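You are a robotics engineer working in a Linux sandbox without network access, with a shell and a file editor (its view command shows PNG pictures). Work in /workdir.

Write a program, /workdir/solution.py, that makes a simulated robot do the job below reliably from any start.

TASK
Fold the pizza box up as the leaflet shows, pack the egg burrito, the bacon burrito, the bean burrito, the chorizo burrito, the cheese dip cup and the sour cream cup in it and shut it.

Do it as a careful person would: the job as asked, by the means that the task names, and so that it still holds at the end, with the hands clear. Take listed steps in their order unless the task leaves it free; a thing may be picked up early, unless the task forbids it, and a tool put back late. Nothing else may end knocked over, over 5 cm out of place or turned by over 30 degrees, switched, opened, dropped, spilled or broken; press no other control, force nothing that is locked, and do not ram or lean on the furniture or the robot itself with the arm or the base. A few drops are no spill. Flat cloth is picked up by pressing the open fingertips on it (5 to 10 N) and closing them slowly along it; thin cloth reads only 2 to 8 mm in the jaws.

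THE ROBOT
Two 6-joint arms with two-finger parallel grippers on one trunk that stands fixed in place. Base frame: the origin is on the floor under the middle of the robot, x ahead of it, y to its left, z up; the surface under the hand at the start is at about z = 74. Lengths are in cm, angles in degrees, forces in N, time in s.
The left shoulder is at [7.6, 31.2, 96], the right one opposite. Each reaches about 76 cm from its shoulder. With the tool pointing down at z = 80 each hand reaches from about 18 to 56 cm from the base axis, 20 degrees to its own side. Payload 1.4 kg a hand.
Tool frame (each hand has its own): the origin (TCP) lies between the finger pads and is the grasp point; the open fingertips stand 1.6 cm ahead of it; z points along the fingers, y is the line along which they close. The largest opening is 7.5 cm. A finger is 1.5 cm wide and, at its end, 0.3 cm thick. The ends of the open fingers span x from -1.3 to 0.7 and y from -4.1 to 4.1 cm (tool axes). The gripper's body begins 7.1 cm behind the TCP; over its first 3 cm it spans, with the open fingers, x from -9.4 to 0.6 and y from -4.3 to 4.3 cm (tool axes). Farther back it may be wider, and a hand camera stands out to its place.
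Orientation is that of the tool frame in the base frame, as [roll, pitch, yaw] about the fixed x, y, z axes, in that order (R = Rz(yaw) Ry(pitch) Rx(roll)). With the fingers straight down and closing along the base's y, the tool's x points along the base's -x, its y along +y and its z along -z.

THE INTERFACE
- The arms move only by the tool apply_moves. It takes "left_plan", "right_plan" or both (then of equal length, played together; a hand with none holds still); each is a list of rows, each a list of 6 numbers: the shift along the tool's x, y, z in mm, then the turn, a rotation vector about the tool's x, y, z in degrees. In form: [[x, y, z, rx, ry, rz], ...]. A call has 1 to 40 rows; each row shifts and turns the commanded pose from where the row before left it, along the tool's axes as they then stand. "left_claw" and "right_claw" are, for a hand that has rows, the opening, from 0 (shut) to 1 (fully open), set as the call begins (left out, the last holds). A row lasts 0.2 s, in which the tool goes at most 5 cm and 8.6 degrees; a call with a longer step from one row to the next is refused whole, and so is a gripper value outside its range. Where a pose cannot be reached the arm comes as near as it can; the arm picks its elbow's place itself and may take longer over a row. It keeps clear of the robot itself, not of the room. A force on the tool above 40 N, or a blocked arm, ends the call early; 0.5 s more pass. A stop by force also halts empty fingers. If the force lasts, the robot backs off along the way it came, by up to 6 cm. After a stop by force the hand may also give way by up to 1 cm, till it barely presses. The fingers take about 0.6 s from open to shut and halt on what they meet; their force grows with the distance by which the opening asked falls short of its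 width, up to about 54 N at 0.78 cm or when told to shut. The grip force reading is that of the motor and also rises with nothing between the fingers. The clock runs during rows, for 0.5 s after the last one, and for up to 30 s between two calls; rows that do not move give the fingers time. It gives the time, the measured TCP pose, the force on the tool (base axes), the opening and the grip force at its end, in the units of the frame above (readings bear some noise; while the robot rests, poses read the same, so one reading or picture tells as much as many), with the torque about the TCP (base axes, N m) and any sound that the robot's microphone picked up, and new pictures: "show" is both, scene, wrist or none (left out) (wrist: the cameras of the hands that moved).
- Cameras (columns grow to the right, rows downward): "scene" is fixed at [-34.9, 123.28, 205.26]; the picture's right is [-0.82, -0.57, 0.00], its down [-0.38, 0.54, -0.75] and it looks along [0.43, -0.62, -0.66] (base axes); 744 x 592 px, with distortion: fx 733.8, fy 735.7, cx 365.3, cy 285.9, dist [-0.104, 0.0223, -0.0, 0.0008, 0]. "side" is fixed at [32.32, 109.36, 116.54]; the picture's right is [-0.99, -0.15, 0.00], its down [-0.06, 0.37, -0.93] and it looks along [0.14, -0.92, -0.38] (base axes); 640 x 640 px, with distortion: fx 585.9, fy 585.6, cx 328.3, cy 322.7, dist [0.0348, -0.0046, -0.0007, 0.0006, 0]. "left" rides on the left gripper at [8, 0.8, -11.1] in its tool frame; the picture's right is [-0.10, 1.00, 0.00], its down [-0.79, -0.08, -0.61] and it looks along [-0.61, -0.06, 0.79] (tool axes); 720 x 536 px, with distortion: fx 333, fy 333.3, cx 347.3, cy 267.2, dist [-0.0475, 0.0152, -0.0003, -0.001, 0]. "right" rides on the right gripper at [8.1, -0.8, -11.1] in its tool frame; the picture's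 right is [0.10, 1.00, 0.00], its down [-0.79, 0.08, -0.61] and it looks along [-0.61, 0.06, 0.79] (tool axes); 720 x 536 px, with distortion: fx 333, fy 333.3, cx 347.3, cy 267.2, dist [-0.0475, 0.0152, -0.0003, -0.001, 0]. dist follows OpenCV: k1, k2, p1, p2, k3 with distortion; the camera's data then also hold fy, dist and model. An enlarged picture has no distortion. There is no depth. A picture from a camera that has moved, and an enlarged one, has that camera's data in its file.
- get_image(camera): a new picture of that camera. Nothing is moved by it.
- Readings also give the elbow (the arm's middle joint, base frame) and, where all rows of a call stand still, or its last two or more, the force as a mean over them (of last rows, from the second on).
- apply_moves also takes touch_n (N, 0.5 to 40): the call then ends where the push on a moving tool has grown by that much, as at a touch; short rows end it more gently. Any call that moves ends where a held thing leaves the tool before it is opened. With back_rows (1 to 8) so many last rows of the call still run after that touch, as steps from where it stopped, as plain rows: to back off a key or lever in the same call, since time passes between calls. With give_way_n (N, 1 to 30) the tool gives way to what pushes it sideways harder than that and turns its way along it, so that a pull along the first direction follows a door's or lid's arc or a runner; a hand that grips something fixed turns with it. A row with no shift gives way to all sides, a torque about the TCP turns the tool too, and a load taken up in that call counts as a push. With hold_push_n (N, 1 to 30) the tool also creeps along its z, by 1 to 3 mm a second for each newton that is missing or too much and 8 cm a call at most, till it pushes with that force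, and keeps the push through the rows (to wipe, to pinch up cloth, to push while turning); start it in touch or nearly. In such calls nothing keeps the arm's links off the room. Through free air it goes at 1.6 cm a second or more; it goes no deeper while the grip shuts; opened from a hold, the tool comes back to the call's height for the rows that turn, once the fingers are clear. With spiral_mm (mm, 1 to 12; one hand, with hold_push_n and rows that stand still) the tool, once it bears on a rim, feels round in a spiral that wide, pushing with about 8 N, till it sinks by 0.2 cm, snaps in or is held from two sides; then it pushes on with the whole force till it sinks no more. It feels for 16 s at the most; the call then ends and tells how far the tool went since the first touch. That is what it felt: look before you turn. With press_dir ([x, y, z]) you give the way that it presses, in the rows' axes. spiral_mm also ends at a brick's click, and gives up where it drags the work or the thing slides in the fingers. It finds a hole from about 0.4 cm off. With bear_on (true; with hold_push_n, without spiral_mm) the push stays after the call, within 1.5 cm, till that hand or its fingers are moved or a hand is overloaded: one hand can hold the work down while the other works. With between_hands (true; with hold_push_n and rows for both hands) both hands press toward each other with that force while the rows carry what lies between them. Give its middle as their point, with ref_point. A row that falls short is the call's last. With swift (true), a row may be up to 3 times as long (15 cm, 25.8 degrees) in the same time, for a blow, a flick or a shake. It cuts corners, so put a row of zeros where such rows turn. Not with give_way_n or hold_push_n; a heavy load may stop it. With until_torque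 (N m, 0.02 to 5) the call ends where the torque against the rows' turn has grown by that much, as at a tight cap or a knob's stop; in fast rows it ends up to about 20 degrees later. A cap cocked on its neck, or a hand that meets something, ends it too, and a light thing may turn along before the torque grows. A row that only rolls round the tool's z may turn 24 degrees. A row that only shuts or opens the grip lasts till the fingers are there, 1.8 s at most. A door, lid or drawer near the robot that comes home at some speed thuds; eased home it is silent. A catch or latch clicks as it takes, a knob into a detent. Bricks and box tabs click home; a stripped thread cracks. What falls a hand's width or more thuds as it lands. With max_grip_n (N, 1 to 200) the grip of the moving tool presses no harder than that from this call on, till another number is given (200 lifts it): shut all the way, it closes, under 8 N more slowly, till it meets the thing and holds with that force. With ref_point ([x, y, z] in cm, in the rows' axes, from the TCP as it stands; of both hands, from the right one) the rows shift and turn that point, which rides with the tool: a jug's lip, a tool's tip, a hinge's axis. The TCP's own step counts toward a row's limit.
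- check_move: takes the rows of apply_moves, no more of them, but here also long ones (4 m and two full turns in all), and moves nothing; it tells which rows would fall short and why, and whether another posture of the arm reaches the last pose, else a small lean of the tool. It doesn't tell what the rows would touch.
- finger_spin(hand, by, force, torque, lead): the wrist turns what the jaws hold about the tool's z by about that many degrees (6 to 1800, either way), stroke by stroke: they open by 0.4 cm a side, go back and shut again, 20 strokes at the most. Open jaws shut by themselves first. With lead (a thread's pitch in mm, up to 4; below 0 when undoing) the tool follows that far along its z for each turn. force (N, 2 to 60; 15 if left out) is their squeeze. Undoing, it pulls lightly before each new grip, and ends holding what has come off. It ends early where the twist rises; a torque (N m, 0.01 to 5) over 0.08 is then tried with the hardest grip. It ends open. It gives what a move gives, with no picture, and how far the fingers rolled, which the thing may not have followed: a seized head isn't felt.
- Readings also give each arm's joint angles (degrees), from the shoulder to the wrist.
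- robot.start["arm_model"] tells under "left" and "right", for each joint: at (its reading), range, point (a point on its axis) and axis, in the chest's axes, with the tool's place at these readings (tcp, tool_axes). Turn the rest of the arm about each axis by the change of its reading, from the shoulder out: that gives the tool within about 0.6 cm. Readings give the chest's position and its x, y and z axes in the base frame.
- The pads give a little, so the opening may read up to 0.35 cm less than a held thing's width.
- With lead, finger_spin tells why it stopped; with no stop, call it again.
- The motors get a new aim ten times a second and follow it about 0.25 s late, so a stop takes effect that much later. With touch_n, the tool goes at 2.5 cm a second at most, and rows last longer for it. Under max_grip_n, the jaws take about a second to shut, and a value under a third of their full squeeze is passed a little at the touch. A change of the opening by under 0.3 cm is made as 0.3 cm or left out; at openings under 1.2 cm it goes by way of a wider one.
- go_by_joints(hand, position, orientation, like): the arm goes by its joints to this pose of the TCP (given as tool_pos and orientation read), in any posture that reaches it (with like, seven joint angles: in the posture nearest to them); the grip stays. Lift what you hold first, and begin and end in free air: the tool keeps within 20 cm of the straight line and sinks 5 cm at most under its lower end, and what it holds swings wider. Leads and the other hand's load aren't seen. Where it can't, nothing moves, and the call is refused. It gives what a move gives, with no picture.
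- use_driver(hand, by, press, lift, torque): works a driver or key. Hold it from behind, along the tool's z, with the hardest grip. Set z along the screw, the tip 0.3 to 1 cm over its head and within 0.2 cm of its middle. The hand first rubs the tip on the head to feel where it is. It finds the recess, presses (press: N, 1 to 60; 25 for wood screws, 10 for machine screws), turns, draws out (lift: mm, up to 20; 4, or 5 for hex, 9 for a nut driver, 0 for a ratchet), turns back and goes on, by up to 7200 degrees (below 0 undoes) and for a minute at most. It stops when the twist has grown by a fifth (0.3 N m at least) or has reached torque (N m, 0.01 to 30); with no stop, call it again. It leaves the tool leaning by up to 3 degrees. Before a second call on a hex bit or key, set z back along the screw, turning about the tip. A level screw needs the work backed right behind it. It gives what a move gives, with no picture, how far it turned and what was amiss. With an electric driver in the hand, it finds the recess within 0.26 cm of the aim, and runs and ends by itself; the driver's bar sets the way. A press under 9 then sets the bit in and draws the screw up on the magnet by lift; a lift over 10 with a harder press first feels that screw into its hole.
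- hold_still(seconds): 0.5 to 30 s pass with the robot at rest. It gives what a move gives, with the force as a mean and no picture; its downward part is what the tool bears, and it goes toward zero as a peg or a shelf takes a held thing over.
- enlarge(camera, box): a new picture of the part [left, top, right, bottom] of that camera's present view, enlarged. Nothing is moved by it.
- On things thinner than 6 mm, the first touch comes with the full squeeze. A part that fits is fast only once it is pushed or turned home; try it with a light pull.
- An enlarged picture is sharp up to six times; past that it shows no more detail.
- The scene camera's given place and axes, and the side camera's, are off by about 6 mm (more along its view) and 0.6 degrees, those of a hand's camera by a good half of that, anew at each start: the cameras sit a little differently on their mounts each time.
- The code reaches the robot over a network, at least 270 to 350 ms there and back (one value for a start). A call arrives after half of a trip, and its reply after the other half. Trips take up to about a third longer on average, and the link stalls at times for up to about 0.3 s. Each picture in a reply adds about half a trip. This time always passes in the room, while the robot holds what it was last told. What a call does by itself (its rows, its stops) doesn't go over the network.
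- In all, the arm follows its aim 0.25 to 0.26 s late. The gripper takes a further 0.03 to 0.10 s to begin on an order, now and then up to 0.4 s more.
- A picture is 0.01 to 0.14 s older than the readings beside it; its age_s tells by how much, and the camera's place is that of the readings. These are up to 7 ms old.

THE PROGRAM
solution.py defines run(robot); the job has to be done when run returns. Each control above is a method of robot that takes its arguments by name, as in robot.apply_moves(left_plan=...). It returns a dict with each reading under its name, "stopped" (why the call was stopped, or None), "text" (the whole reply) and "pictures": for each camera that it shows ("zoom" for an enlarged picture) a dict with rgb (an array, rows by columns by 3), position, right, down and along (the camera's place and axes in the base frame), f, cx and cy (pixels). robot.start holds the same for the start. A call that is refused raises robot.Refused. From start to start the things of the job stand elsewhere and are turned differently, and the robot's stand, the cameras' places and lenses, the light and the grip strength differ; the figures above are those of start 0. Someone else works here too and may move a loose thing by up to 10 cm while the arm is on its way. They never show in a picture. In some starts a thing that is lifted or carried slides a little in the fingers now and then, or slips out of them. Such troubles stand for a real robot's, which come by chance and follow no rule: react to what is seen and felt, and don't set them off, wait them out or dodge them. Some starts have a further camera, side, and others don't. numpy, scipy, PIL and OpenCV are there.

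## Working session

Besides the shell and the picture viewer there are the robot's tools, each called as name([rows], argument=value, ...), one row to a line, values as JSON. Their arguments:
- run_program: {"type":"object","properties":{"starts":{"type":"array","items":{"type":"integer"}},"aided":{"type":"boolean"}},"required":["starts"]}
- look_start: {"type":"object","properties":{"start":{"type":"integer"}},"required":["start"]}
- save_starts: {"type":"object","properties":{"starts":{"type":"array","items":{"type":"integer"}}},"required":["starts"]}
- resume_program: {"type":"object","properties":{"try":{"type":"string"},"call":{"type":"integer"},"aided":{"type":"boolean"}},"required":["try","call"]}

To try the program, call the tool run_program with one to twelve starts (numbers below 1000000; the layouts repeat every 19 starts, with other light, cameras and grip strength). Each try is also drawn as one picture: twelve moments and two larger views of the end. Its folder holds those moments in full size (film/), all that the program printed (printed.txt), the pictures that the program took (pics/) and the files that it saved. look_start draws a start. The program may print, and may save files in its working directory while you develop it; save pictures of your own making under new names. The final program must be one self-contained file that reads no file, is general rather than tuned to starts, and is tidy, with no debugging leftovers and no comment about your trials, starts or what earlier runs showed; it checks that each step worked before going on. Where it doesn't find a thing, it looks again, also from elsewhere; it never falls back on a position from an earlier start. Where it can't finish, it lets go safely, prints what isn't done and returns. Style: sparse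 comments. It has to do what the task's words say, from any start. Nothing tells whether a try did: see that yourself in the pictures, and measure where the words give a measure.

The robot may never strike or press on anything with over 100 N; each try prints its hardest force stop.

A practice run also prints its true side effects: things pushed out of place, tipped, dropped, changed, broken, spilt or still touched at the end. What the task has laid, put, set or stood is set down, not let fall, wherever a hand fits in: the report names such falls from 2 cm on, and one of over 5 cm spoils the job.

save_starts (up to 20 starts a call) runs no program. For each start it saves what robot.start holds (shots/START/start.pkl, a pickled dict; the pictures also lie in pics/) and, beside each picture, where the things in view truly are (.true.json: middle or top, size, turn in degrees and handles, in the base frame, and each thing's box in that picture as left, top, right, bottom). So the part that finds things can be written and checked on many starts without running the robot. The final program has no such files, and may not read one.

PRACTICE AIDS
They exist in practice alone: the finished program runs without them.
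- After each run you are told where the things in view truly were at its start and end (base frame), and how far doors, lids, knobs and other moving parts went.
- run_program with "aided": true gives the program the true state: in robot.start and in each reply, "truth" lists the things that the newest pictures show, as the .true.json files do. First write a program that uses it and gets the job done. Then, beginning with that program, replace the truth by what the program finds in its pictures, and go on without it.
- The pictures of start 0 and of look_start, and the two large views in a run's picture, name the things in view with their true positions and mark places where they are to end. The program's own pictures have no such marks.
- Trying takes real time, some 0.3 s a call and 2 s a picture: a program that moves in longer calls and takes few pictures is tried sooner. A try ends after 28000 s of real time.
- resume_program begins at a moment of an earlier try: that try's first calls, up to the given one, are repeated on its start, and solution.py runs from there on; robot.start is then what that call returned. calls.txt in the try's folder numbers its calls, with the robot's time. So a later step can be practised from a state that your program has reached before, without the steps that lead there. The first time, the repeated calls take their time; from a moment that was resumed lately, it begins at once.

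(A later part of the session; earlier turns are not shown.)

```bash
cd /workdir; dev/lg '08[12]_*' | sed -E 's/fbe=[-0-9]+ //g; s/nbe=[-0-9]+ //g; s/<logged//; s/<<lambda>//' | grep -v choose | cut -c1-200
```

```text
== 081_start13
resumed from /workdir/runs/080_start13/state.pkl 405
STAGE go #0 t=988
STEP locking the front wall #0 t=988 cpu=2
#3 press<pull_front l tip=[-4.4 13.6 0.2] F=[0.3 -0. -19.9] w=0.00 g=36
#5 AIM r [(162, 5)] [35.5 0.8 8.4] b=[-0. 0. 0.] fs=79 ns=76 ffe=60 nfe=85 front=13 top=21 inner=56 | TRUE [35.4 0.4 8. ] t0 ffe=60 nfe=59 front=13 top=30 inner=48
#6 grip_wall<pull_front r tip=[0.2 -16.4 3.7] F=[0.3 -0. 0.8] w=4.00 g=0
#7 grip_wall<pull_front r tip=[0.2 -16.6 3.5] F=[0.2 0.1 1.6] w=0.24 g=27
#9 pull_front [[35.4 0.4 8. ] t0 ffe=84 nfe=84 front=73 top=19] r tip=[0.1 -12. 7.9] F=[0.4 3.6 0.2] w=0.24 g=28
#11 pull_front [[35.4 0.4 8. ] t0 ffe=77 nfe=76 front=39 top=28 inner=26] r tip=[0.1 -15.4 5.9] F=[-0.1 0.7 1.3] w=0.24 g=27
#12 lift_off<pull_front r tip=[0.2 -15.3 5.9] F=[-0.1 -0. 0.1] w=0.24 g=27
#13 set_grip<lift_off r tip=[0.2 -15.4 5.9] F=[-0.1 0. 0.1] w=5.02 g=0
#14 lift_off<pull_front r tip=[0.2 -15.5 13.7] F=[0.2 0.2 1.3] w=5.02 g=0
#15 lift_off<pull_front l tip=[-4.2 13.5 0.5] F=[0.1 -0.3 -2.5] w=0.00 g=35
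#16 lift_off<pull_front l tip=[-4.3 13.7 6.3] F=[-0. -0.2 -1.6] w=0.00 g=36
#21 LOOK r [(318, 49), (261, 8)] [35.5 0.8 8.3] b=[-0. -0. 0.] fs=76 ns=75 ffe=60 nfe=86 front=27 top=33 inner=20 | TRUE [35.3 0.4 8. ] t0 fs=74 ns=74 ffe=77 nfe=76 front=27 top=28 inner=26
STEP locking the front wall #21 t=1045 cpu=8
#24 press<pull_front l tip=[3.6 13.5 0.1] F=[0.3 0. -19.5] w=0.00 g=36
#26 AIM r [(104, 12)] [35.3 0.6 8.3] b=[0. 0. -0.2] fs=75 ns=75 ffe=60 nfe=86 front=28 top=33 inner=20 | TRUE [35.3 0.4 8. ] t0 ffe=77 nfe=76 front=27 top=28 inner=26
#27 grip_wall<pull_front r tip=[-0. -16.2 5. ] F=[0. -0.6 0.2] w=4.00 g=0
#28 grip_wall<pull_front r tip=[-0.1 -16. 4.8] F=[0.3 -1.1 1.3] w=0.24 g=27
#30 pull_front [[35.3 0.4 8. ] t1 ffe=84 nfe=84 front=72 top=20 inner=-2] r tip=[-0.2 -11.9 8.1] F=[0.2 2.3 -0.4] w=0.24 g=27
#32 pull_front [[35.3 0.4 8. ] t2 ffe=77 nfe=76 front=39 top=27 inner=23] r tip=[-0. -15. 6.6] F=[0.5 0.2 1.2] w=0.24 g=28
#33 lift_off<pull_front r tip=[-0.2 -15. 6.4] F=[0.2 0. 0.6] w=0.24 g=26
#34 set_grip<lift_off r tip=[-0.3 -15. 6.2] F=[0.7 0. 2. ] w=4.99 g=0
#35 lift_off<pull_front r tip=[-0. -15. 14.4] F=[0.4 -0. 1.1] w=4.99 g=0
#36 lift_off<pull_front l tip=[4. 13.8 0.5] F=[0.2 -0.2 -2.3] w=0.00 g=36
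#37 lift_off<pull_front l tip=[3.9 13.9 6.3] F=[-0.1 -0.2 -1.2] w=0.00 g=36
#42 LOOK r [(319, 46), (260, 9)] [35.5 0.9 8.4] b=[-0. -0. 0.1] fs=75 ns=75 ffe=60 nfe=84 front=29 top=30 inner=20 | TRUE [35.3 0.4 8. ] t0 fs=74 ns=74 ffe=77 nfe=76 front=28 top=28 inner=24
STEP locking the front wall #42 t=1106 cpu=14
#45 press<lock_front l tip=[-0.4 13.5 0.1] F=[0.4 -0.1 -19.5] w=0.00 g=36
#47 AIM r [(152, 23)] [35.1 0.9 8.3] b=[0. 0. -0.1] fs=76 ns=76 ffe=60 nfe=84 front=28 top=30 inner=20 | TRUE [35.3 0.4 8. ] t0 nfe=76 front=28 top=28 inner=24
#49 roll_over [[35.3 0.4 8. ] t0 nfe=118 front=94 top=32 inner=55]<lock_front r tip=[-5.9 -8.1 5.7] F=[-3.2 -3.4 -12.9] w=6.62 g=2
#51 roll_over [[35.3 0.4 8. ] t0 nfe=117 front=94 top=30 inner=60]<lock_front r tip=[-5.9 -8.1 5.6] F=[-4.6 -5.2 -15.9] w=5.76 g=7
#53 roll_over [[35.3 0.4 8. ] t0 nfe=117 front=93 top=26 inner=66]<lock_front r tip=[-6. -8.5 5.8] F=[-4.4 -5.4 -16.7] w=4.66 g=10
#55 roll_over [[35.3 0.4 8. ] t0 nfe=80 front=50 top=30 inner=27]<lock_front r tip=[-6.2 -19.3 7.3] F=[0.7 -0.8 1.5] w=4.46 g=0
#57 AIM r [(171, 28)] [35.3 0.5 8.2] b=[-0. 0. 0.1] fs=81 ns=83 ffe=60 nfe=84 front=53 top=35 inner=14 | TRUE [35.3 0.4 8. ] t0 nfe=80 front=50 top=30 inner=27
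#59 roll_over [[35.3 0.4 8. ] t0 nfe=96 front=91 top=27 inner=78]<lock_front r tip=[-5.6 -8.8 5.1] F=[-3.1 -2.1 -11.2] w=6.58 g=2
#61 roll_over [[35.3 0.4 8. ] t0 nfe=89 front=88 top=39 inner=93]<lock_front r tip=[-5.8 -9.5 3.5] F=[-1.7 -3.8 -7.6] w=5.62 g=2
#63 roll_over [[35.3 0.4 8. ] t0 nfe=89 front=88 top=41 inner=97]<lock_front r tip=[-5.8 -9.4 3.2] F=[-1.2 -5.4 -6.4] w=4.58 g=3
#65 lock_front [[35.3 0.4 8. ] t0 nfe=90 front=89 top=48 inner=112] r tip=[-5.9 -9.4 3.1] F=[-1. -1.7 -2.4] w=2.14 g=18
#67 lock_front [[35.3 0.4 8. ] t0 nfe=90 front=90 top=58 inner=121] r tip=[-5.9 -10. 3.1] F=[-0.3 -0.3 -1.5] w=0.90 g=11
#69 lock_front [[35.3 0.4 8. ] t0 nfe=90 front=90 top=60 inner=119] r tip=[-6. -9.9 2.8] F=[-5.3 -0. -11.6] w=0.90 g=10
#71 lock_front [[35.3 0.4 8. ] t0 nfe=90 front=90 top=61 inner=118] r tip=[-6.2 -10. 2.7] F=[-8.6 0.1 -17.4] w=0.90 g=10
#73 lock_front [[35.3 0.4 8. ] t0 nfe=90 front=90 top=65 inner=115] r tip=[-6.3 -10.1 2.3] F=[-11.2 0.2 -21.8] w=0.90 g=11
 TXT 74 ['heard: click, click']
#74 set_grip<lock_front r tip=[-6.4 -10.4 2.1] F=[-11.2 0.5 -21.1] w=1.98 g=0
#75 lift_off<lock_front r tip=[-5.9 -10.3 2.9] F=[-1.6 0.3 -3.3] w=2.00 g=0
#76 set_grip<lift_off r tip=[-5.7 -10.2 2.9] F=[-1.7 0.2 -3.3] w=4.00 g=0
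#77 lift_off<lock_front r tip=[-6.3 -10.2 7.9] F=[0.7 -0.1 1.3] w=4.00 g=0
#78 lift_off<lock_front l tip=[-0.1 14. 0.5] F=[0.4 -0.3 -2.7] w=0.00 g=36
#79 lift_off<lock_front l tip=[-0.1 14. 6.3] F=[-0.1 -0.2 -1. ] w=0.00 g=36
#84 LOOK r [(236, 24), (375, 29)] [35.5 0.8 8.3] b=[-0. 0. 0.] fs=92 ns=81 ffe=62 nfe=85 front=88 top=89 inner=90 | TRUE [35.3 0.4 8. ] t0 ns=89 ffe=90 nfe=90 front=90 top=84 inner=95
ALLDONE #84 t=1201 cpu=20
== 082_start15
resumed from /workdir/runs/080_start15/state.pkl 375
STAGE go #0 t=938
STEP locking the front wall #0 t=938 cpu=2
#3 press<lock_front l tip=[-0.2 13.6 0.1] F=[0.7 -1. -18.5] w=0.00 g=38
#5 AIM r [(154, 24)] [36.8 0.6 1.3] b=[0. -0. -0.2] fs=84 ns=87 ffe=78 nfe=78 front=54 top=55 inner=43 | TRUE [37.6 0.1 0. ] t0 nfe=84 front=54 top=32 inner=65
#7 roll_over [[37.6 0.1 0. ] t0 nfe=101 front=91 top=33 inner=73]<lock_front r tip=[-6. -9.1 4.6] F=[-2.5 -2.9 -11. ] w=6.63 g=2
#9 roll_over [[37.6 0.1 0. ] t0 nfe=92 front=90 top=33 inner=76]<lock_front r tip=[-6. -9. 4.5] F=[-2.8 -4.4 -11.7] w=5.68 g=3
#11 roll_over [[37.6 0.1 0. ] t0 nfe=91 front=90 top=27 inner=84]<lock_front r tip=[-6. -8.7 4.5] F=[-2.7 -5.5 -11.7] w=4.69 g=11
#13 lock_front [[37.6 0.1 0. ] t0 nfe=96 front=91 top=18 inner=94] r tip=[-6.1 -8.5 4.7] F=[-2.8 -2.8 -9.1] w=4.42 g=22
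#15 lock_front [[37.6 0.1 0. ] t0 nfe=94 front=91 top=7 inner=110] r tip=[-6.1 -8.9 4.7] F=[-2.6 -2. -8.8] w=3.60 g=55
#17 lock_front [[37.6 0.1 0. ] t0 nfe=94 front=91 top=6 inner=112] r tip=[-6.2 -8.9 4.5] F=[-6.8 -0.5 -17.4] w=3.40 g=54
#19 lock_front [[37.6 0.1 0. ] t0 nfe=93 front=91 top=5 inner=116] r tip=[-6.3 -9.1 4.3] F=[-9.9 0.5 -22.8] w=3.09 g=54
#21 lock_front [[37.6 0.1 0. ] t0 nfe=92 front=91 top=5 inner=121] r tip=[-6.5 -9.4 4. ] F=[-13. 1.4 -27.3] w=2.62 g=55
 TXT 22 ['stopped in row 4 (right hand): the held thing left the tool; the commanded pose is now the measured one']
PRINT locking the front wall: a stop made both hands give way
#23 lift_off<let_go r tip=[-6.7 -9.8 3.5] F=[0. 0. 0.1] w=1.84 g=1
#24 set_grip<lift_off r tip=[-6.7 -9.8 3.5] F=[-0. 0. -0.] w=4.45 g=0
#25 lift_off<let_go r tip=[-6.9 -9.8 8.6] F=[0.6 -0.6 3.3] w=4.45 g=0
#26 lift_off<let_go l tip=[0.5 13.6 0.5] F=[0.1 0.2 0.4] w=0.00 g=38
#27 lift_off<let_go l tip=[0.4 13.7 6. ] F=[-0.6 0.3 3.3] w=0.00 g=38
#35 LOOK r [(268, 9), (282, 14)] [36.5 0.8 2.8] b=[-0. -0. -0.1] fs=87 ns=86 ffe=78 nfe=78 front=54 top=58 inner=40 | TRUE [36.9 0.5 2. ] t0 ns=85 ffe=82 nfe=84 front=54 top=27 inner=70
STEP locking the front wall #35 t=1028 cpu=9
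#38 press<lock_front l tip=[3.6 13.2 0.1] F=[1.1 -0.2 -19.4] w=0.00 g=38
#40 AIM r [(132, 19)] [36.1 0.9 2.8] b=[0. -0. -0.2] fs=85 ns=87 ffe=78 nfe=78 front=54 top=58 inner=40 | TRUE [36.9 0.5 2. ] t0 nfe=84 front=54 top=27 inner=70
#42 roll_over [[36.9 0.5 2. ] t0 nfe=100 front=91 top=29 inner=77]<lock_front r tip=[-5.9 -9.3 4.6] F=[-2.9 -2.4 -11.9] w=6.60 g=2
#44 roll_over [[36.9 0.5 2. ] t0 nfe=94 front=91 top=29 inner=80]<lock_front r tip=[-5.9 -9.1 4.5] F=[-3.3 -3.9 -12.3] w=5.64 g=3
#46 roll_over [[36.9 0.5 2. ] t0 ffe=116 nfe=90 front=89 top=29 inner=83]<lock_front r tip=[-5.8 -8.9 4.5] F=[-2.8 -5. -12.1] w=4.59 g=3
#48 lock_front [[36.9 0.5 2. ] t0 ffe=115 nfe=96 front=91 top=14 inner=100] r tip=[-6. -8.6 4.7] F=[-3. -2.5 -9.1] w=4.18 g=22
#50 lock_front [[36.9 0.5 2. ] t0 ffe=109 nfe=93 front=91 top=5 inner=112] r tip=[-6. -9. 4.7] F=[-2.8 -1.7 -8.9] w=3.33 g=55
#52 lock_front [[36.9 0.5 2. ] t0 ffe=106 nfe=92 front=91 top=5 inner=116] r tip=[-6. -9. 4.5] F=[-6.9 -0.2 -17.7] w=3.09 g=55
#54 lock_front [[36.9 0.5 2. ] t0 ffe=103 nfe=91 front=91 top=4 inner=120] r tip=[-6.2 -9.3 4.4] F=[-10.7 0.9 -23.8] w=2.69 g=55
#56 lock_front [[36.8 0.5 1. ] t0 ffe=90 nfe=90 front=90 top=24 inner=123] r tip=[-6.4 -9.6 4. ] F=[-13.2 1.7 -27.6] w=2.18 g=55
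 TXT 57 ['stopped in row 2 (right hand): the force on the tool passed its limit at 40 N (the readings are from after the stop); the commanded pose is now the measured one']
PRINT locking the front wall: a stop made both hands give way
#58 lift_off<let_go r tip=[-6.8 -9.6 3.8] F=[-0. 0. -0.] w=2.52 g=2
#59 set_grip<lift_off r tip=[-6.8 -9.5 3.9] F=[-0.3 -0. -0.6] w=4.52 g=0
#60 lift_off<let_go r tip=[-6.9 -9.7 8.8] F=[1.4 -0.3 3.1] w=4.52 g=0
#61 lift_off<let_go l tip=[4.1 13.4 0.5] F=[0.1 -0. 0.1] w=0.00 g=37
#62 lift_off<let_go l tip=[4.1 13.5 6. ] F=[-0.6 -0.1 2.6] w=0.00 g=38
#70 LOOK r [(241, 24), (271, 6)] [36. 0.8 1.6] b=[-0. -0. -0.] fs=85 ns=86 ffe=78 nfe=78 front=54 top=62 inner=33 | TRUE [36.5 0.6 0. ] t0 fs=82 ns=85 ffe=82 nfe=84 front=54 top=22 inner=72
STEP locking the front wall #70 t=1116 cpu=15
 spot [38. 0. 0.]
#72 AIM r [(117, 32)] [35.8 1.7 0.9] b=[0. -0.1 -0.3] fs=84 ns=86 ffe=78 nfe=78 front=54 top=62 inner=33 | TRUE [36.5 0.6 0. ] t0 fs=82 ns=85 nfe=84 front=54 top=22 inner=72
#73 grip_wall<shift_box r tip=[-10.7 5. 1.9] F=[0.2 -0.1 -0. ] w=4.01 g=0
#74 grip_wall<shift_box r tip=[-10.7 5.1 1.7] F=[-0. -0.2 0.7] w=0.24 g=29
#75 carry<shift_box r tip=[-8.5 3.6 1.7] F=[-0. -0.1 -0.1] w=0.24 g=29
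#76 lift_off<shift_box r tip=[-10.8 5.1 1.7] F=[-0. -0.1 -0.1] w=0.24 g=29
#77 set_grip<lift_off r tip=[-10.8 4.9 1.5] F=[-0.1 -0.1 0.3] w=4.05 g=0
#78 lift_off<shift_box r tip=[-10.7 4.9 7.4] F=[-0.2 0.2 1.1] w=4.05 g=0
#82 LOOK r [(387, 21), (234, 27)] [37.6 -0.6 0.7] b=[0. -0. -0.1] fs=84 ns=88 ffe=78 nfe=78 front=52 top=59 inner=34 | TRUE [37.9 -0.9 0. ] t0 fs=82 ns=85 ffe=81 nfe=84 front=53 top=22 inner=72
#85 press<lock_front l tip=[-0.2 13.5 0.1] F=[0.9 -0.4 -19. ] w=0.00 g=38
#87 AIM r [(136, 27)] [37.1 -0.4 1. ] b=[0. -0. -0.1] fs=84 ns=87 ffe=78 nfe=78 front=53 top=59 inner=34 | TRUE [37.9 -0.9 0. ] t0 nfe=84 front=53 top=22 inner=72
#89 roll_over [[37.9 -0.9 0. ] t0 nfe=99 front=91 top=25 inner=80]<lock_front r tip=[-6. -9.2 4.7] F=[-3.2 -2.6 -11.9] w=6.63 g=2
#91 roll_over [[37.9 -0.9 0. ] t0 nfe=99 front=91 top=25 inner=83]<lock_front r tip=[-6. -9. 4.6] F=[-2.9 -4.3 -12.2] w=5.68 g=2
#93 roll_over [[37.9 -0.9 0. ] t0 nfe=89 front=88 top=25 inner=90]<lock_front r tip=[-5.9 -9. 4.5] F=[-3.2 -5. -12.1] w=4.59 g=6
#95 lock_front [[37.9 -0.9 0. ] t0 nfe=90 front=90 top=9 inner=106] r tip=[-6. -8.7 4.6] F=[-2.8 -2.4 -8.9] w=4.25 g=23
#97 lock_front [[37.9 -0.9 0. ] t0 nfe=93 front=91 top=5 inner=116] r tip=[-6.1 -9. 4.6] F=[-2.6 -1.6 -8.6] w=3.37 g=55
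#99 lock_front [[37.8 -0.9 0. ] t0 nfe=92 front=91 top=5 inner=121] r tip=[-6. -9.2 4.4] F=[-7.2 0. -17.9] w=2.92 g=54
#101 lock_front [[37.6 -0.9 -1. ] t0 nfe=90 front=90 top=50 inner=123] r tip=[-6.8 -10.2 3.9] F=[-10.4 1.4 -22.5] w=1.02 g=23
#103 lock_front [[37.5 -0.9 -1. ] t0 nfe=90 front=90 top=60 inner=119] r tip=[-7.1 -10.3 3.1] F=[-11.5 1.3 -23.6] w=0.88 g=11
 TXT 104 ['heard: click, click']
#104 set_grip<lock_front r tip=[-7.1 -10.7 2.9] F=[-11.3 1.7 -22.7] w=1.97 g=0
#105 lift_off<lock_front r tip=[-7. -10.7 3.4] F=[-1.4 0.3 -2.6] w=2.01 g=0
#106 set_grip<lift_off r tip=[-6.9 -10.7 3.4] F=[-1.7 0.3 -2.8] w=3.98 g=0
#107 lift_off<lock_front r tip=[-6.9 -10.8 8.8] F=[-0.7 0.2 -1. ] w=3.98 g=0
#108 lift_off<lock_front l tip=[0.2 13.1 0.5] F=[0.3 -0. -2.2] w=0.00 g=38
#109 lift_off<lock_front l tip=[0.1 13.1 6. ] F=[0. 0.4 0.4] w=0.00 g=38
#114 LOOK r [(353, 4), (304, 11)] [37.3 -0.4 -0.3] b=[0. 0. -0.] fs=92 ns=90 ffe=82 nfe=81 front=87 top=88 inner=86 | TRUE [37.5 -0.9 -1. ] t0 ns=89 ffe=90 nfe=90 front=90 top=81 inner=99
ALLDONE #114 t=1221 cpu=24
```

```bash
cd /workdir; ls; wc -l dev/src/*.py dev/core.py; cat solution.py; cat dev/aid.py
```

```text
dev
log.txt
pics
runs
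shots
solution.py
start0
   150 dev/src/1_geom.py
   319 dev/src/2_vision.py
   165 dev/src/3_arm.py
   230 dev/src/4_cell.py
   218 dev/src/5_eyes.py
   241 dev/src/6_hands.py
   233 dev/src/7_tray.py
   194 dev/src/8_lid.py
   162 dev/src/9_pack.py
   100 dev/src/z_job.py
  2030 dev/core.py
  4042 total
import sys; sys.path.insert(0,'/workdir/dev')
from aid import *
def run(robot):
    s=J(robot); s.peek=('roll_over','pull_front','lock_front'); s.peek_cam='scene'; s.show=(*FRONT,*FRONT_EARS); s.most={'locking':4,'raising':2}; s.limit=2700
    s.a=lambda: s.achieve('locking the front wall', s.front_step, lambda: s.front_step()(), FRONT, 9)
    s.b=lambda: s.achieve('raising the side walls', lambda: s.below(SIDES, 50), s.side_wall, SIDES, 12)
    f=s.__dict__.pop('b' if s.below(SIDES,50) else 'a'); s.__dict__.pop('a',0); s.__dict__.pop('b',0)
    J.go=lambda s:f()
    s.stages('go')
"""practice harness: logging, truth, resume"""
import sys,pickle,glob,time,builtins,copy,traceback
sys.path.insert(0,'/workdir/dev')
import core
from core import *
np.set_printoptions(suppress=True,precision=1,linewidth=200)
TN={'far side':'right side','near side':'left side','far front ear':'right front ear','far back ear':'right back ear','near front ear':'left front ear','near back ear':'left back ear','front':'front wall','top':'wall top','inner':'inner wall','back':'back wall','lid':'lid','far wing':'right lid wing','near wing':'left lid wing','flap':'lid flap'}
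SHORT={n:''.join(w[0] for w in n.split()) if ' ' in n else n for n in NAMES}
_log=open('log.txt','w'); _txt=open('text.txt','w')
def log(*a): builtins.print(*a,file=_log,flush=True)
core.print=lambda *a,**k:(log('PRINT',*a),builtins.print(*a,**k))
def fmt(angles,least=1.5): return ' '.join(f'{SHORT[n]}={a:.0f}' for n,a in zip(NAMES,angles) if abs(a)>least)
class Spy:
    def __init__(s,robot):
        s.r=robot; s.start=robot.start; s.Refused=robot.Refused; s.n=0; s.truth={}; s.fresh=set(); s.take(robot.start); s.cell=None; s.t=robot.start['t']
    def take(s,r):
        if r.get('truth'): s.fresh={t['name'] for t in r['truth']}
        for t in r.get('truth') or []: s.truth[t['name']]=t
        s.t=r.get('t',getattr(s,'t',0)) or getattr(s,'t',0)
    def __getattr__(s,name):
        def call(**k):
            r=getattr(s.r,name)(**k); s.n+=1; s.last=r; s.take(r); builtins.print('#',s.n,name,r['text'],file=_txt,flush=True)
            if name=='apply_moves':
                extra=[l for l in r['text'].split('\n') if l and not l.startswith(('left_','right_','t:','chest','head','left joints','right joints','stops so far'))]
                if extra: log('   TXT',s.n,extra)
            return r
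        return call
    def state(s):
        t=s.truth.get('pizza box')
        if not t: return None,None
        return np.array([*t['centre'][:2],74,0,0,t['yaw']],float),np.array([s.truth.get('pizza box '+TN.get(n,''),{}).get('now',0) for n in NAMES],float)
    def items(s): return {n:np.array([*t['centre'][:2],t.get('yaw',0)],float) for n,t in s.truth.items() if n in SIZES}
class Logged:
    most={}; peek_cam=None; show=None; quiet=False; tag=''; peek=(); mute=0
    def __init__(s,robot,resume=None):
        s.spy=Spy(robot); s.old=None
        if robot.start['t']>0:
            for f in sorted(glob.glob('/workdir/runs/*/state.pkl'))[::-1]:
                S=[]; fh=open(f,'rb')
                try:
                    while 1: S.append(pickle.load(fh))
                except EOFError: pass
                c=[x for x in S if x[0]<=robot.start['t']+.06]
                if c and robot.start['t']-c[-1][0]<8 and all(norm(robot.start[b.name+'_tool_pos']-pos(b.reading))<.3 for b in c[-1][2]['arms']):
                    s.old=c[-1]; log('resumed from',f,c[-1][1]); break
            else: log('resumed without state')
        super().__init__(s.spy); s.spy.cell=s
        if s.old:
            for a,b in zip(s.arms,s.old[2]['arms']): b.__dict__={**a.__dict__,**b.__dict__}
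            s.__dict__.update(s.old[2])
        s.spy.n+=resume or 0
        s.fh=open('state.pkl','wb')
    def take_over(s,arm):
        if not s.old or hasattr(s,'fh'): super().take_over(arm)
    def save(s):
        pickle.dump((s.spy.t,s.spy.n,{k:v for k,v in s.__dict__.items() if k not in('robot','spy','fh','tag','quiet','old','mute','peek','seen','most','peek_cam','show','limit')}),s.fh); s.fh.flush()
    def move(s,arm,*a,**k):
        if s.spy.t>getattr(s,'limit',1e9): raise KeyboardInterrupt('time')
        ok=super().move(arm,*a,**k); s.save(); f=sys._getframe(1); names=[]
        while f and len(names)<2: names.append(f'{f.f_code.co_name}:{f.f_lineno}'); f=f.f_back
        if s.peek and names[0].split(':')[0] in s.peek: cam=s.peek_cam or arm.name; s.robot.get_image(camera=cam); s.record(cam,s.spy.last['pictures'][cam]); s.save(); names[0]+=' ['+s.brief()+']'
        if not s.quiet:
            B=inverse(s.box) if s.place is not None else np.eye(4)
            log(f"#{s.spy.n} {'<'.join(names)} {arm.name[0]} tip={at(B@arm.pose,TIP)} F={rot(B)@arm.force()} w={arm.opening:.2f} g={arm.grip:.0f}"+('' if ok else ' STOP'))
        return ok
    def brief(s):
        pl,an=s.spy.state(); t=s.spy.truth['pizza box']
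        return f"{pl[[0,1,5]]} t{t['tilt']} "+fmt([a if 'pizza box '+TN.get(n,'') in s.spy.fresh and (not s.show or n in s.show) else 0 for n,a in zip(NAMES,an)])
    def record(s,camera,picture,**more):
        arm=getattr(s,camera,None); p=dict(picture); p['rgb']=cv2.imencode('.jpg',p['rgb'],[cv2.IMWRITE_JPEG_QUALITY,97,cv2.IMWRITE_JPEG_SAMPLING_FACTOR,cv2.IMWRITE_JPEG_SAMPLING_FACTOR_444])[1]
        pickle.dump(dict(n=s.spy.n,camera=camera,picture=p,reading=arm and arm.reading,shift=arm and arm.shift,opening=arm and arm.opening,force=arm and arm.force(),truth=s.spy.state(),fresh=s.spy.fresh,items=s.spy.items(),raw=s.spy.truth.get('pizza box'),**more),open(f'look_{s.spy.n:04d}.pkl','wb'))
def load(run,pat='*'):
    for f in sorted(glob.glob(f'/workdir/runs/{run}*/look_{pat}.pkl')):
        d=pickle.load(open(f,'rb')); d['picture']['rgb']=cv2.imdecode(d['picture']['rgb'],1); d['file']=f; yield d
_find=core.find_item
def _logged_find(view,name,middle,reach,leaflet):
    r=_find(view,name,middle,reach,leaflet)
    if np.max(reach)<13: log(f'   FIND {name} {reach} {r[0]} like={r[1]:.2f} el={unit(pos(view.camera())-(*middle[:2],77))[2]:.2f} was {middle}')
    return r
core.find_item=_logged_find
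class J(Logged,Job):
    limit=2900
    def view(s,arm):
        v=super().view(arm); s.seen=s.spy.n; s.both=getattr(s,'both',set())|s.spy.fresh
        s.record(arm.name,s.spy.last['pictures'][arm.name],place=None if s.place is None else s.place.copy(),angles=s.angles.copy(),firm=s.firm,known=dict(s.items),arms=copy.deepcopy(s.arms)); s.save(); return v
    def true_text(s):
        pl,an=s.spy.state()
        if pl is None: return ''
        an=[a if 'pizza box '+TN.get(n,'') in s.spy.fresh else 0 for n,a in zip(NAMES,an)]
        return f" | TRUE {pl[[0,1,5]]} t{s.spy.truth['pizza box']['tilt']} {fmt(an)}"
    def match(s,*a):
        f=super().match(*a); s.fitted=[(int(x.agree),int(x.disagree)) for x in f]; return f
    def aim(s,arm,way,*a):
        try: return super().aim(arm,way,*a)
        finally: s.save(); log(f'#{s.seen} AIM {arm.name[0]} {s.fitted} {s.spot} b={arm.bias} {fmt(s.angles)}'+s.true_text())
    def inspect(s,arm,*panels):
        s.both=set(); n=s.spy.n; before=(s.place.copy(),s.angles.copy()); super().inspect(arm,*panels); s.spy.fresh=s.both; s.save()
        pickle.dump((n,s.spy.n,panels,before,s.spy.state(),s.both),open(f'insp_{s.spy.n:04d}.pkl','wb'))
        log(f'#{s.seen} LOOK {arm.name[0]} {s.fitted} {s.spot} b={arm.bias} {fmt(s.angles)}'+s.true_text())
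    def tune(s,views):
        ok=super().tune(views); log('TUNE',ok,len(views),s.spot,*[f'{a.offsets} {a.shift} {a.white*100}' for a in s.arms],s.true_text()); return ok
    def confirm(s,name,guess,*a):
        ok=super().confirm(name,guess,*a); log(f'#{s.seen} CONFIRM',name,ok,guess,s.items.get(name),'| TRUE',s.spy.items().get(name)); s.save(); return ok
    def choose(s,arm,ways,*a,**k):
        b,sc=super().choose(arm,ways,*a,**k); f=sys._getframe(1)
        if f.f_code.co_name=='pick_way': f=f.f_back
        if s.mute or f.f_code.co_name in('park','watch','overlook') and sc>-20: return b,sc
        R=rot(ways[b,min(1,ways.shape[1]-1)]); log(f'   choose {f.f_code.co_name} {arm.name[0]} {sc:.1f} z={np.round(R[:,2],2).tolist()} x={np.round(R[:,0],2).tolist()}'); return b,sc
    def best_spot(s,*a):
        s.mute=1; r=super().best_spot(*a); s.mute=0; log('   spot',r); return r
    def transfer_plan(s,name,*a):
        r=super().transfer_plan(name,*a); G=flat(*s.items[name])@r[1]; log(f'   transfer {name} {r[0].name} ease={s.ease(name):.1f} z={G[:3,2].round(2).tolist()} roll={G[2,1]:.2f} from {s.items[name]} to {r[2]} | TRUE {s.spy.items().get(name)}'); return r
    def transfer(s,name,*a):
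        try: return super().transfer(name,*a)
        finally:
            s.robot.get_image(camera='scene'); t=s.spy.truth.get(name,{}); log(f'#{s.spy.n} PUT {name} {s.items.get(name)} | TRUE {t.get("centre")} {t.get("yaw")} t{t.get("tilt")}'); s.save()
    def achieve(s,what,missing,step,*a,**k):
        def logged():
            log(f'STEP {what} #{s.spy.n} t={s.spy.t:.0f} cpu={time.process_time():.0f}'); count[0]+=1
            if count[0]>s.most.get(what.split()[0],99): raise KeyboardInterrupt(what)
            step()
        count=[0]
        return super().achieve(what,missing,logged,*a,**k)
    def stages(s,*names):
        try:
            for n in names: log(f'STAGE {n} #{s.spy.n} t={s.spy.t:.0f}'); getattr(s,n)()
            log(f'ALLDONE #{s.spy.n} t={s.spy.t:.0f} cpu={time.process_time():.0f}')
        except (Failed,KeyboardInterrupt) as e: log('GAVE UP',e,f'#{s.spy.n}'); builtins.print('gave up',e)
        except Exception: log('CRASH',traceback.format_exc()); builtins.print(traceback.format_exc()[-400:])
```

```bash
cd /workdir; cat dev/src/7_tray.py
```

```text
# ---------------------------------------------------------------- folding the tray

WALL = 5.55
HEEL = np.array([-9.4, 0, -7.1])
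FLAT_SPOT, TRAY_SPOT = np.array([38, 0, 0.]), np.array([39, -11, 0.])


def near_spots(spot, *changes):
    return spot + np.column_stack(grid(*changes))


class Tray(Hands):
    """The leaflet's steps up to the locked front wall."""

    def wedge_plan(self, arm, wall):
        along, sign, lean = grid((0, -3.5, 3.5, -7, 7), (1, -1), range(-30, 31, 5))
        crease = self.frames_of(wall, [0])[0]
        hands = Astride(arm, crease @ pose(np.outer(along, U)), sign, lean)
        steps = ((4, 6.4, -12, 0), (.3, 6.4, -12, 3), (0, 5.85, -3, 25), (0, 5.5, 18, 24), (0, 5.2, 45, 9), (0, 0, 0, 8), (0, 0, 45, 5))
        ways = np.stack([hands.pose(UP * high, width, roll) for high, width, roll, _ in steps], 1)
        spots = np.stack([hands.finger(step[1]) for step in steps], 1)
        overhang = np.maximum(1.5 - self.inland(at(hands.crease, V * (WALL + 1))), 0)
        cost = abs(lean) * .05 + abs(along) * .1 + overhang * 10 + 30 * (overhang > .7)
        best, score = self.choose(arm, ways, cost, np.outer([step[3] for step in steps], -UP), spots,
                                  others=[], opening=5., skip=[wall, 'base'])
        return score, Astride(arm, crease @ pose(U * along[best]), sign[best], lean[best])

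    def catch_edge(self, hand):
        """Bring the outer fingertip against the wall's edge and press both down. Gives the roll at which they bear alike."""
        arm, width, point = hand.arm, WALL + .9, np.array([0, WALL + .95, -CARD])
        outer = Astride(arm, hand.crease, hand.sign, hand.lean, True)
        self.travel(arm, outer.pose(point + UP * 4, width, -12), width)
        hand.crease = outer.crease = self.aim(arm, hand.crease)
        self.move(arm, outer.pose(point + UP * 1.2, width, -12), 3)
        point[:2] += .7 * (point - outer.point())[:2]
        self.move(arm, [outer.pose(point - UP * .7, width, -12), outer.loaded(point - UP * .4, width, -12, 3)], (6, 2))
        point, inward = outer.point(), 2.5
        for rows in (6, 3, 3, 3):
            self.move(arm, outer.loaded(point - V * 1.8, width, -12, 3, inward), rows)
            moved = (point - outer.point())[1]
            if moved > 1.5:
                break
            inward += min(1.2, (2 - moved) * 1.2)
        roll, outer_bore = -6., False
        point = outer.point() + width * (UP * sin(6) - V)
        for rows in (8, *[1] * 11):
            self.move(arm, hand.loaded(point, width, roll, 25, 2, 0), rows)
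            twist = hand.sign * arm.twist[0]
            if twist > -.1 and outer_bore:
                break
            outer_bore |= twist < -.3
            if roll < -17:
                raise Failed('the outer finger found nothing to bear on')
            change = -2. if not outer_bore else 1.2 if twist < -.55 else .5
            roll += change
            point -= UP * sin(change) * width / 2
        return point, roll - max(0, twist - .1)

    def wedge(self, hand):
        """Raise a flat wall: pin its crease with one finger and lever its edge up with the other, then pinch and fold it."""
        arm = hand.arm
        point, level = self.catch_edge(hand)
        self.move(arm, hand.loaded(point, WALL + .7, level, 25, 2, 0), 4, 0, 7)
        point, width, roll = hand.point(point), arm.opening, 27
        self.move(arm, [hand.loaded(point, width, level, 25, 3, .1), hand.loaded(point + V * .2, width - .2, level + 3, 25, 4),
                        hand.loaded(point + V * (width - WALL), WALL, level + roll, 24, 3)], (3, 5, 8), 0, 15)
        home = point[1]
        for width, squeeze in ((7.2, 17), *[(6.2, 24)] * 4):
            point = hand.point(point)
            back = V * np.clip(point[1] - home + roll / 40, 0, 2.5)
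            self.move(arm, [hand.loaded(point - back, width, level + roll, 14, -1), hand.loaded(point - back, width, level - 2, 20)],
                      (2, roll // 7 + 1), width, 200)
            point = hand.point(point)
            self.move(arm, hand.loaded(point, 5.4, level, 23), 3, 0, squeeze)
            if arm.opening < 1.5:
                break
            if arm.opening > 5.6:
                point = hand.point(point)
                self.move(arm, hand.loaded(point + V * .4, 5.3, level, 23, 1), 3, 5., 200)
            point, width, roll = hand.point(point), arm.opening + .25, 45
            self.move(arm, [hand.loaded(point, width, level + 18, 21), hand.loaded(point, width, level + roll, 14, -1)], (5, 7), 0, squeeze)
            if arm.grip < 4 or arm.opening < 3.9:
                break
        self.move(arm, hand.loaded(hand.point(point), 0, level + 45, 12), 4, 0, 40)
        point = hand.point(point)
        self.move(arm, [hand.loaded(point, 0, level + 49, 5), hand.pose(point, 0, level)], (4, 8))
        self.lift_off(arm, 5.5)

    def side_wall(self):
        """Raise one of the side walls that still lie flat."""
        def plan():
            plans = [(*self.wedge_plan(arm, wall), wall) for wall in lying for arm in self.arms]
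            return max(plans, key=lambda one: min(one[0], 0) + .2 * one[0] + (one[2] == SIDES[0]))

        lying = [wall for wall in SIDES if self.angle(wall) < 50]
        yaws = (0, 10, -10) if len(lying) == 1 else self.spot[2:]
        self.arrange(lambda: plan()[0], near_spots(FLAT_SPOT, (0, -2.5, 2.5, -5, 5, 7, 9, 11, 13), (0, -4), yaws))
        score, hand, wall = plan()
        self.viable(hand.arm, (score, None))
        self.park(self.other(hand.arm))
        self.wedge(hand)
        self.expect(wall, 40)
        self.inspect(hand.arm, wall)

    def square_up(self, panels):
        """Overfold side walls or front ears while the other hand holds the card down."""
        arm, holder = self.right, self.left
        alongs, newtons = ((7, 9, 13.4, 19), 25) if panels[0] in SIDES else ((19, 25, 13.4), 14)
        way_of, fold = (self.sweep_way, self.overfold) if panels[0] in SIDES else (self.pinch_way, self.pinch_fold)
        self.arrange(lambda: min(way_of(arm, panel, [])[0] for panel in panels), near_spots(FLAT_SPOT, (0, -2.5, 2.5), (0, -4, 4), (0, 8, -8)))
        sweeps = [T for panel in panels for T in way_of(arm, panel, [])[1][1::2]]
        swept = [block for angle in (105, 130, 155) for block in self.panel_blocks(
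            ['base', *FRONT, *LID], np.where(np.isin(NAMES, panels), angle, self.angles))]
        plan = self.press_way(holder, alongs, newtons, sweeps, swept)
        self.park(arm)
        self.press(holder, plan, newtons)
        for panel in panels:
            fold(arm, panel)
        self.lift_off(holder)
        self.park(holder)
        self.inspect(arm, *panels)

    def front_way(self, arm, steps, alongs, leans, outer):
        """A hand across the front crease, and its way through the steps: outward, up, opening, roll, force outward and up."""
        along, sign, lean = grid(alongs, (1, -1), leans)
        crease = self.frames_of('front', [0])[0]
        hands = Astride(arm, crease @ pose(np.outer(along, U)), sign, lean, outer)
        ways = np.stack([hands.pose((0, out, up), width, -roll) for out, up, width, roll, *_ in steps], 1)
        spots = np.stack([hands.finger(step[2]) for step in steps], 1)
        forces = np.array([(0, *step[4:]) for step in steps]) @ rot(crease).T
        best, score = self.choose(arm, ways, abs(lean) * .04, forces, spots, others=[], opening=6., skip=FRONT + FRONT_EARS * (not outer), free=6)
        return score, arm.pushing(ways[best], forces, spots[best])

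    def hold_side(self, holder, avoid, moves=()):
        return self.grip_wall(holder, self.wall_way(holder, SIDES, (5, 8), moves, list(avoid)))

    def front_wall(self):
        """Tip the blank to get a finger under the front wall, and raise it."""
        arm, holder = self.right, self.left
        steps = [(15, 7, 7, 45, 0, 0), (13.4, 1.6, 7, 45, 0, 0), (9.8, 1.6, 7, 45, -1.5, 0)]
        steps += [(radius * cos(angle), radius * sin(angle), 7, 45, -along * cos(angle) - across * sin(angle), across * cos(angle) - along * sin(angle))
                  for angle, radius, along, across in ((20, 9.5, 1, 2.5), (30, 8.8, .7, 3), (40, 8, .5, 3.5), (55, 7.3, 0, 4),
                                                       (70, 6.9, 0, 4.5), (82, 6.7, 0, 4.5), (91, 6.7, 0, 4.5))]
        way = self.viable(arm, self.front_way(arm, steps + [(9, 6.2, 7, 45, 0, 0), (14, 9, 7, 45, 0, 0)], (0,), range(-30, 31, 10), True))
        self.park(arm)
        grip = self.hold_side(holder, way[3::3], [pose(UP * 6)])
        self.travel(arm, way[0], 7.)
        way = self.aim(arm, way)
        self.move(arm, way[1], 4)
        self.move(holder, pose(UP * 6) @ grip, 6)
        self.move(arm, way[2], 6)
        self.move(holder, [grip, holder.pushing(grip, -UP * 12)], (6, 5))
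        self.move(arm, way[3:-2], 4)
        self.move(arm, way[-2:], (6, 2))
        self.expect('front', 46)
        self.lift_off(holder, 4.)
        self.park(holder)
        self.inspect(arm, *FRONT)

    def pull_front(self):
        """Raise a front wall that has fallen flat, by its inner wall."""
        arm, holder = self.right, self.left
        rims = at(self.frames_of('front', np.linspace(self.angle('front'), 85, 6)), V * 5.5)
        moves = pose(rims - rims[0])
        plan = self.wall_way(arm, ['inner'], (0,), moves, [])
        self.park(arm)
        self.press(holder, self.press_way(holder, (13.4, 19, 25), 20, list(self.viable(arm, plan))), 20)
        self.move(arm, arm.pushing(moves @ self.grip_wall(arm, plan), self.box[:3, 1] * 3), 4)
        self.move(arm, moves[2] @ plan[1][1], 4)
        self.lift_off(arm, 5., 8.)
        for panel, angle in zip(FRONT, (44, 25, 20)):
            self.expect(panel, angle)
        self.lift_off(holder)
        self.park(holder)
        self.inspect(arm, *FRONT)

    def over_steps(self):
        """Steps for the inner finger that stands the front wall up and rolls the inner wall over into the tray."""
        def step(front, fold, newtons):
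            out, up = 5.8 * cos(front) + 4.6 * cos(front + fold), 5.8 * sin(front) + 4.6 * sin(front + fold)
            return (out - .3, up, np.interp(fold, (105, 150), (6.6, 4.5)), 15 - max(fold - 90, 0) * .15,
                    -newtons * sin(front + fold), newtons * cos(front + fold))

        front, fold = self.angle('front'), min(self.angle('top') + self.angle('inner'), 90)
        steps = [step(*x) for x in zip(np.linspace(front - 16, 88, 4), [fold] * 4, (0, 1, 2, 3))]
        steps += [step(90, angle, 4.7) for angle in np.linspace(fold + 15, 150, 9)]
        return [(steps[0][0] + 2, steps[0][1] + 5, *steps[0][2:]), *steps]

    def roll_way(self, arm):
        return self.front_way(arm, self.over_steps() + [(-.8, 2.2, .9, 0, 0, 0)], (5.5,), (24,), False)

    def roll_over(self, arm):
        """Roll the inner wall down into the tray. Gives the pose for pinching it on."""
        for _ in range(5):
            way = self.viable(arm, self.roll_way(arm))
            self.travel(arm, way[0], 6.6)
            way = self.aim(arm, way)
            for part, opening in ((slice(1, -4), 6.6), (slice(-4, -2), 5.6), (slice(-2, -1), 4.5)):
                self.move(arm, way[part], 3, opening)
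            _, v, height = at(inverse(self.box) @ arm.pose, TIP)
            if v < -12.2:
                raise Failed('the inner wall slipped past the finger')
            if height < 4.9:
                return way[-1]
            # While its creases are stiff it lands on the ears; they get out of its way once the wall has sprung back.
            self.move(arm, pose(np.outer((0, -2, -11), self.box[:3, 1]) + np.outer((0, 7 - height, 7.5 - height), UP)) @ arm.pose, (3, 3, 8))
            for panel, angle in zip(FRONT, (54, 35, np.interp(height, (4.9, 5.8), (48, 14)))):
                self.expect(panel, angle)
        raise Failed('the inner wall does not go down')

    def lock_front(self):
        """Roll the inner wall over the ears, pinch it on, and press its tabs into their slots with the heel of the hand."""
        arm, holder = self.right, self.left
        self.arrange(lambda: self.roll_way(arm)[0], near_spots(FLAT_SPOT, (0, -2.5, 2.5), (0, -4), (0, 8, -8)))
        way = self.viable(arm, self.roll_way(arm))
        self.park(arm)
        self.press(holder, self.press_way(holder, (13.4, 19, 25), 20, list(way[4::3])), 20)
        pinch, self.clicks = self.roll_over(arm), 0
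        seat = pose(UP * (TABLE + 5.7 - at(pinch, HEEL)[2])) @ pinch
        for most in (23, 26, 28):
            self.move(arm, pinch, 8, 0, 25)
            self.move(arm, pinch, 5, .75, 200)
            for newtons in (8, 16, most):
                self.move(arm, arm.within(arm.pushing(seat, -UP * newtons, HEEL)), 5)
            self.set_grip(arm, 2.)
            if self.clicks > 1:
                break
        self.lift_off(arm, 4.)
        for panel in FRONT:
            self.expect(panel, 90)
        self.lift_off(holder)
        self.park(holder)
        self.inspect(arm, *FRONT)
```

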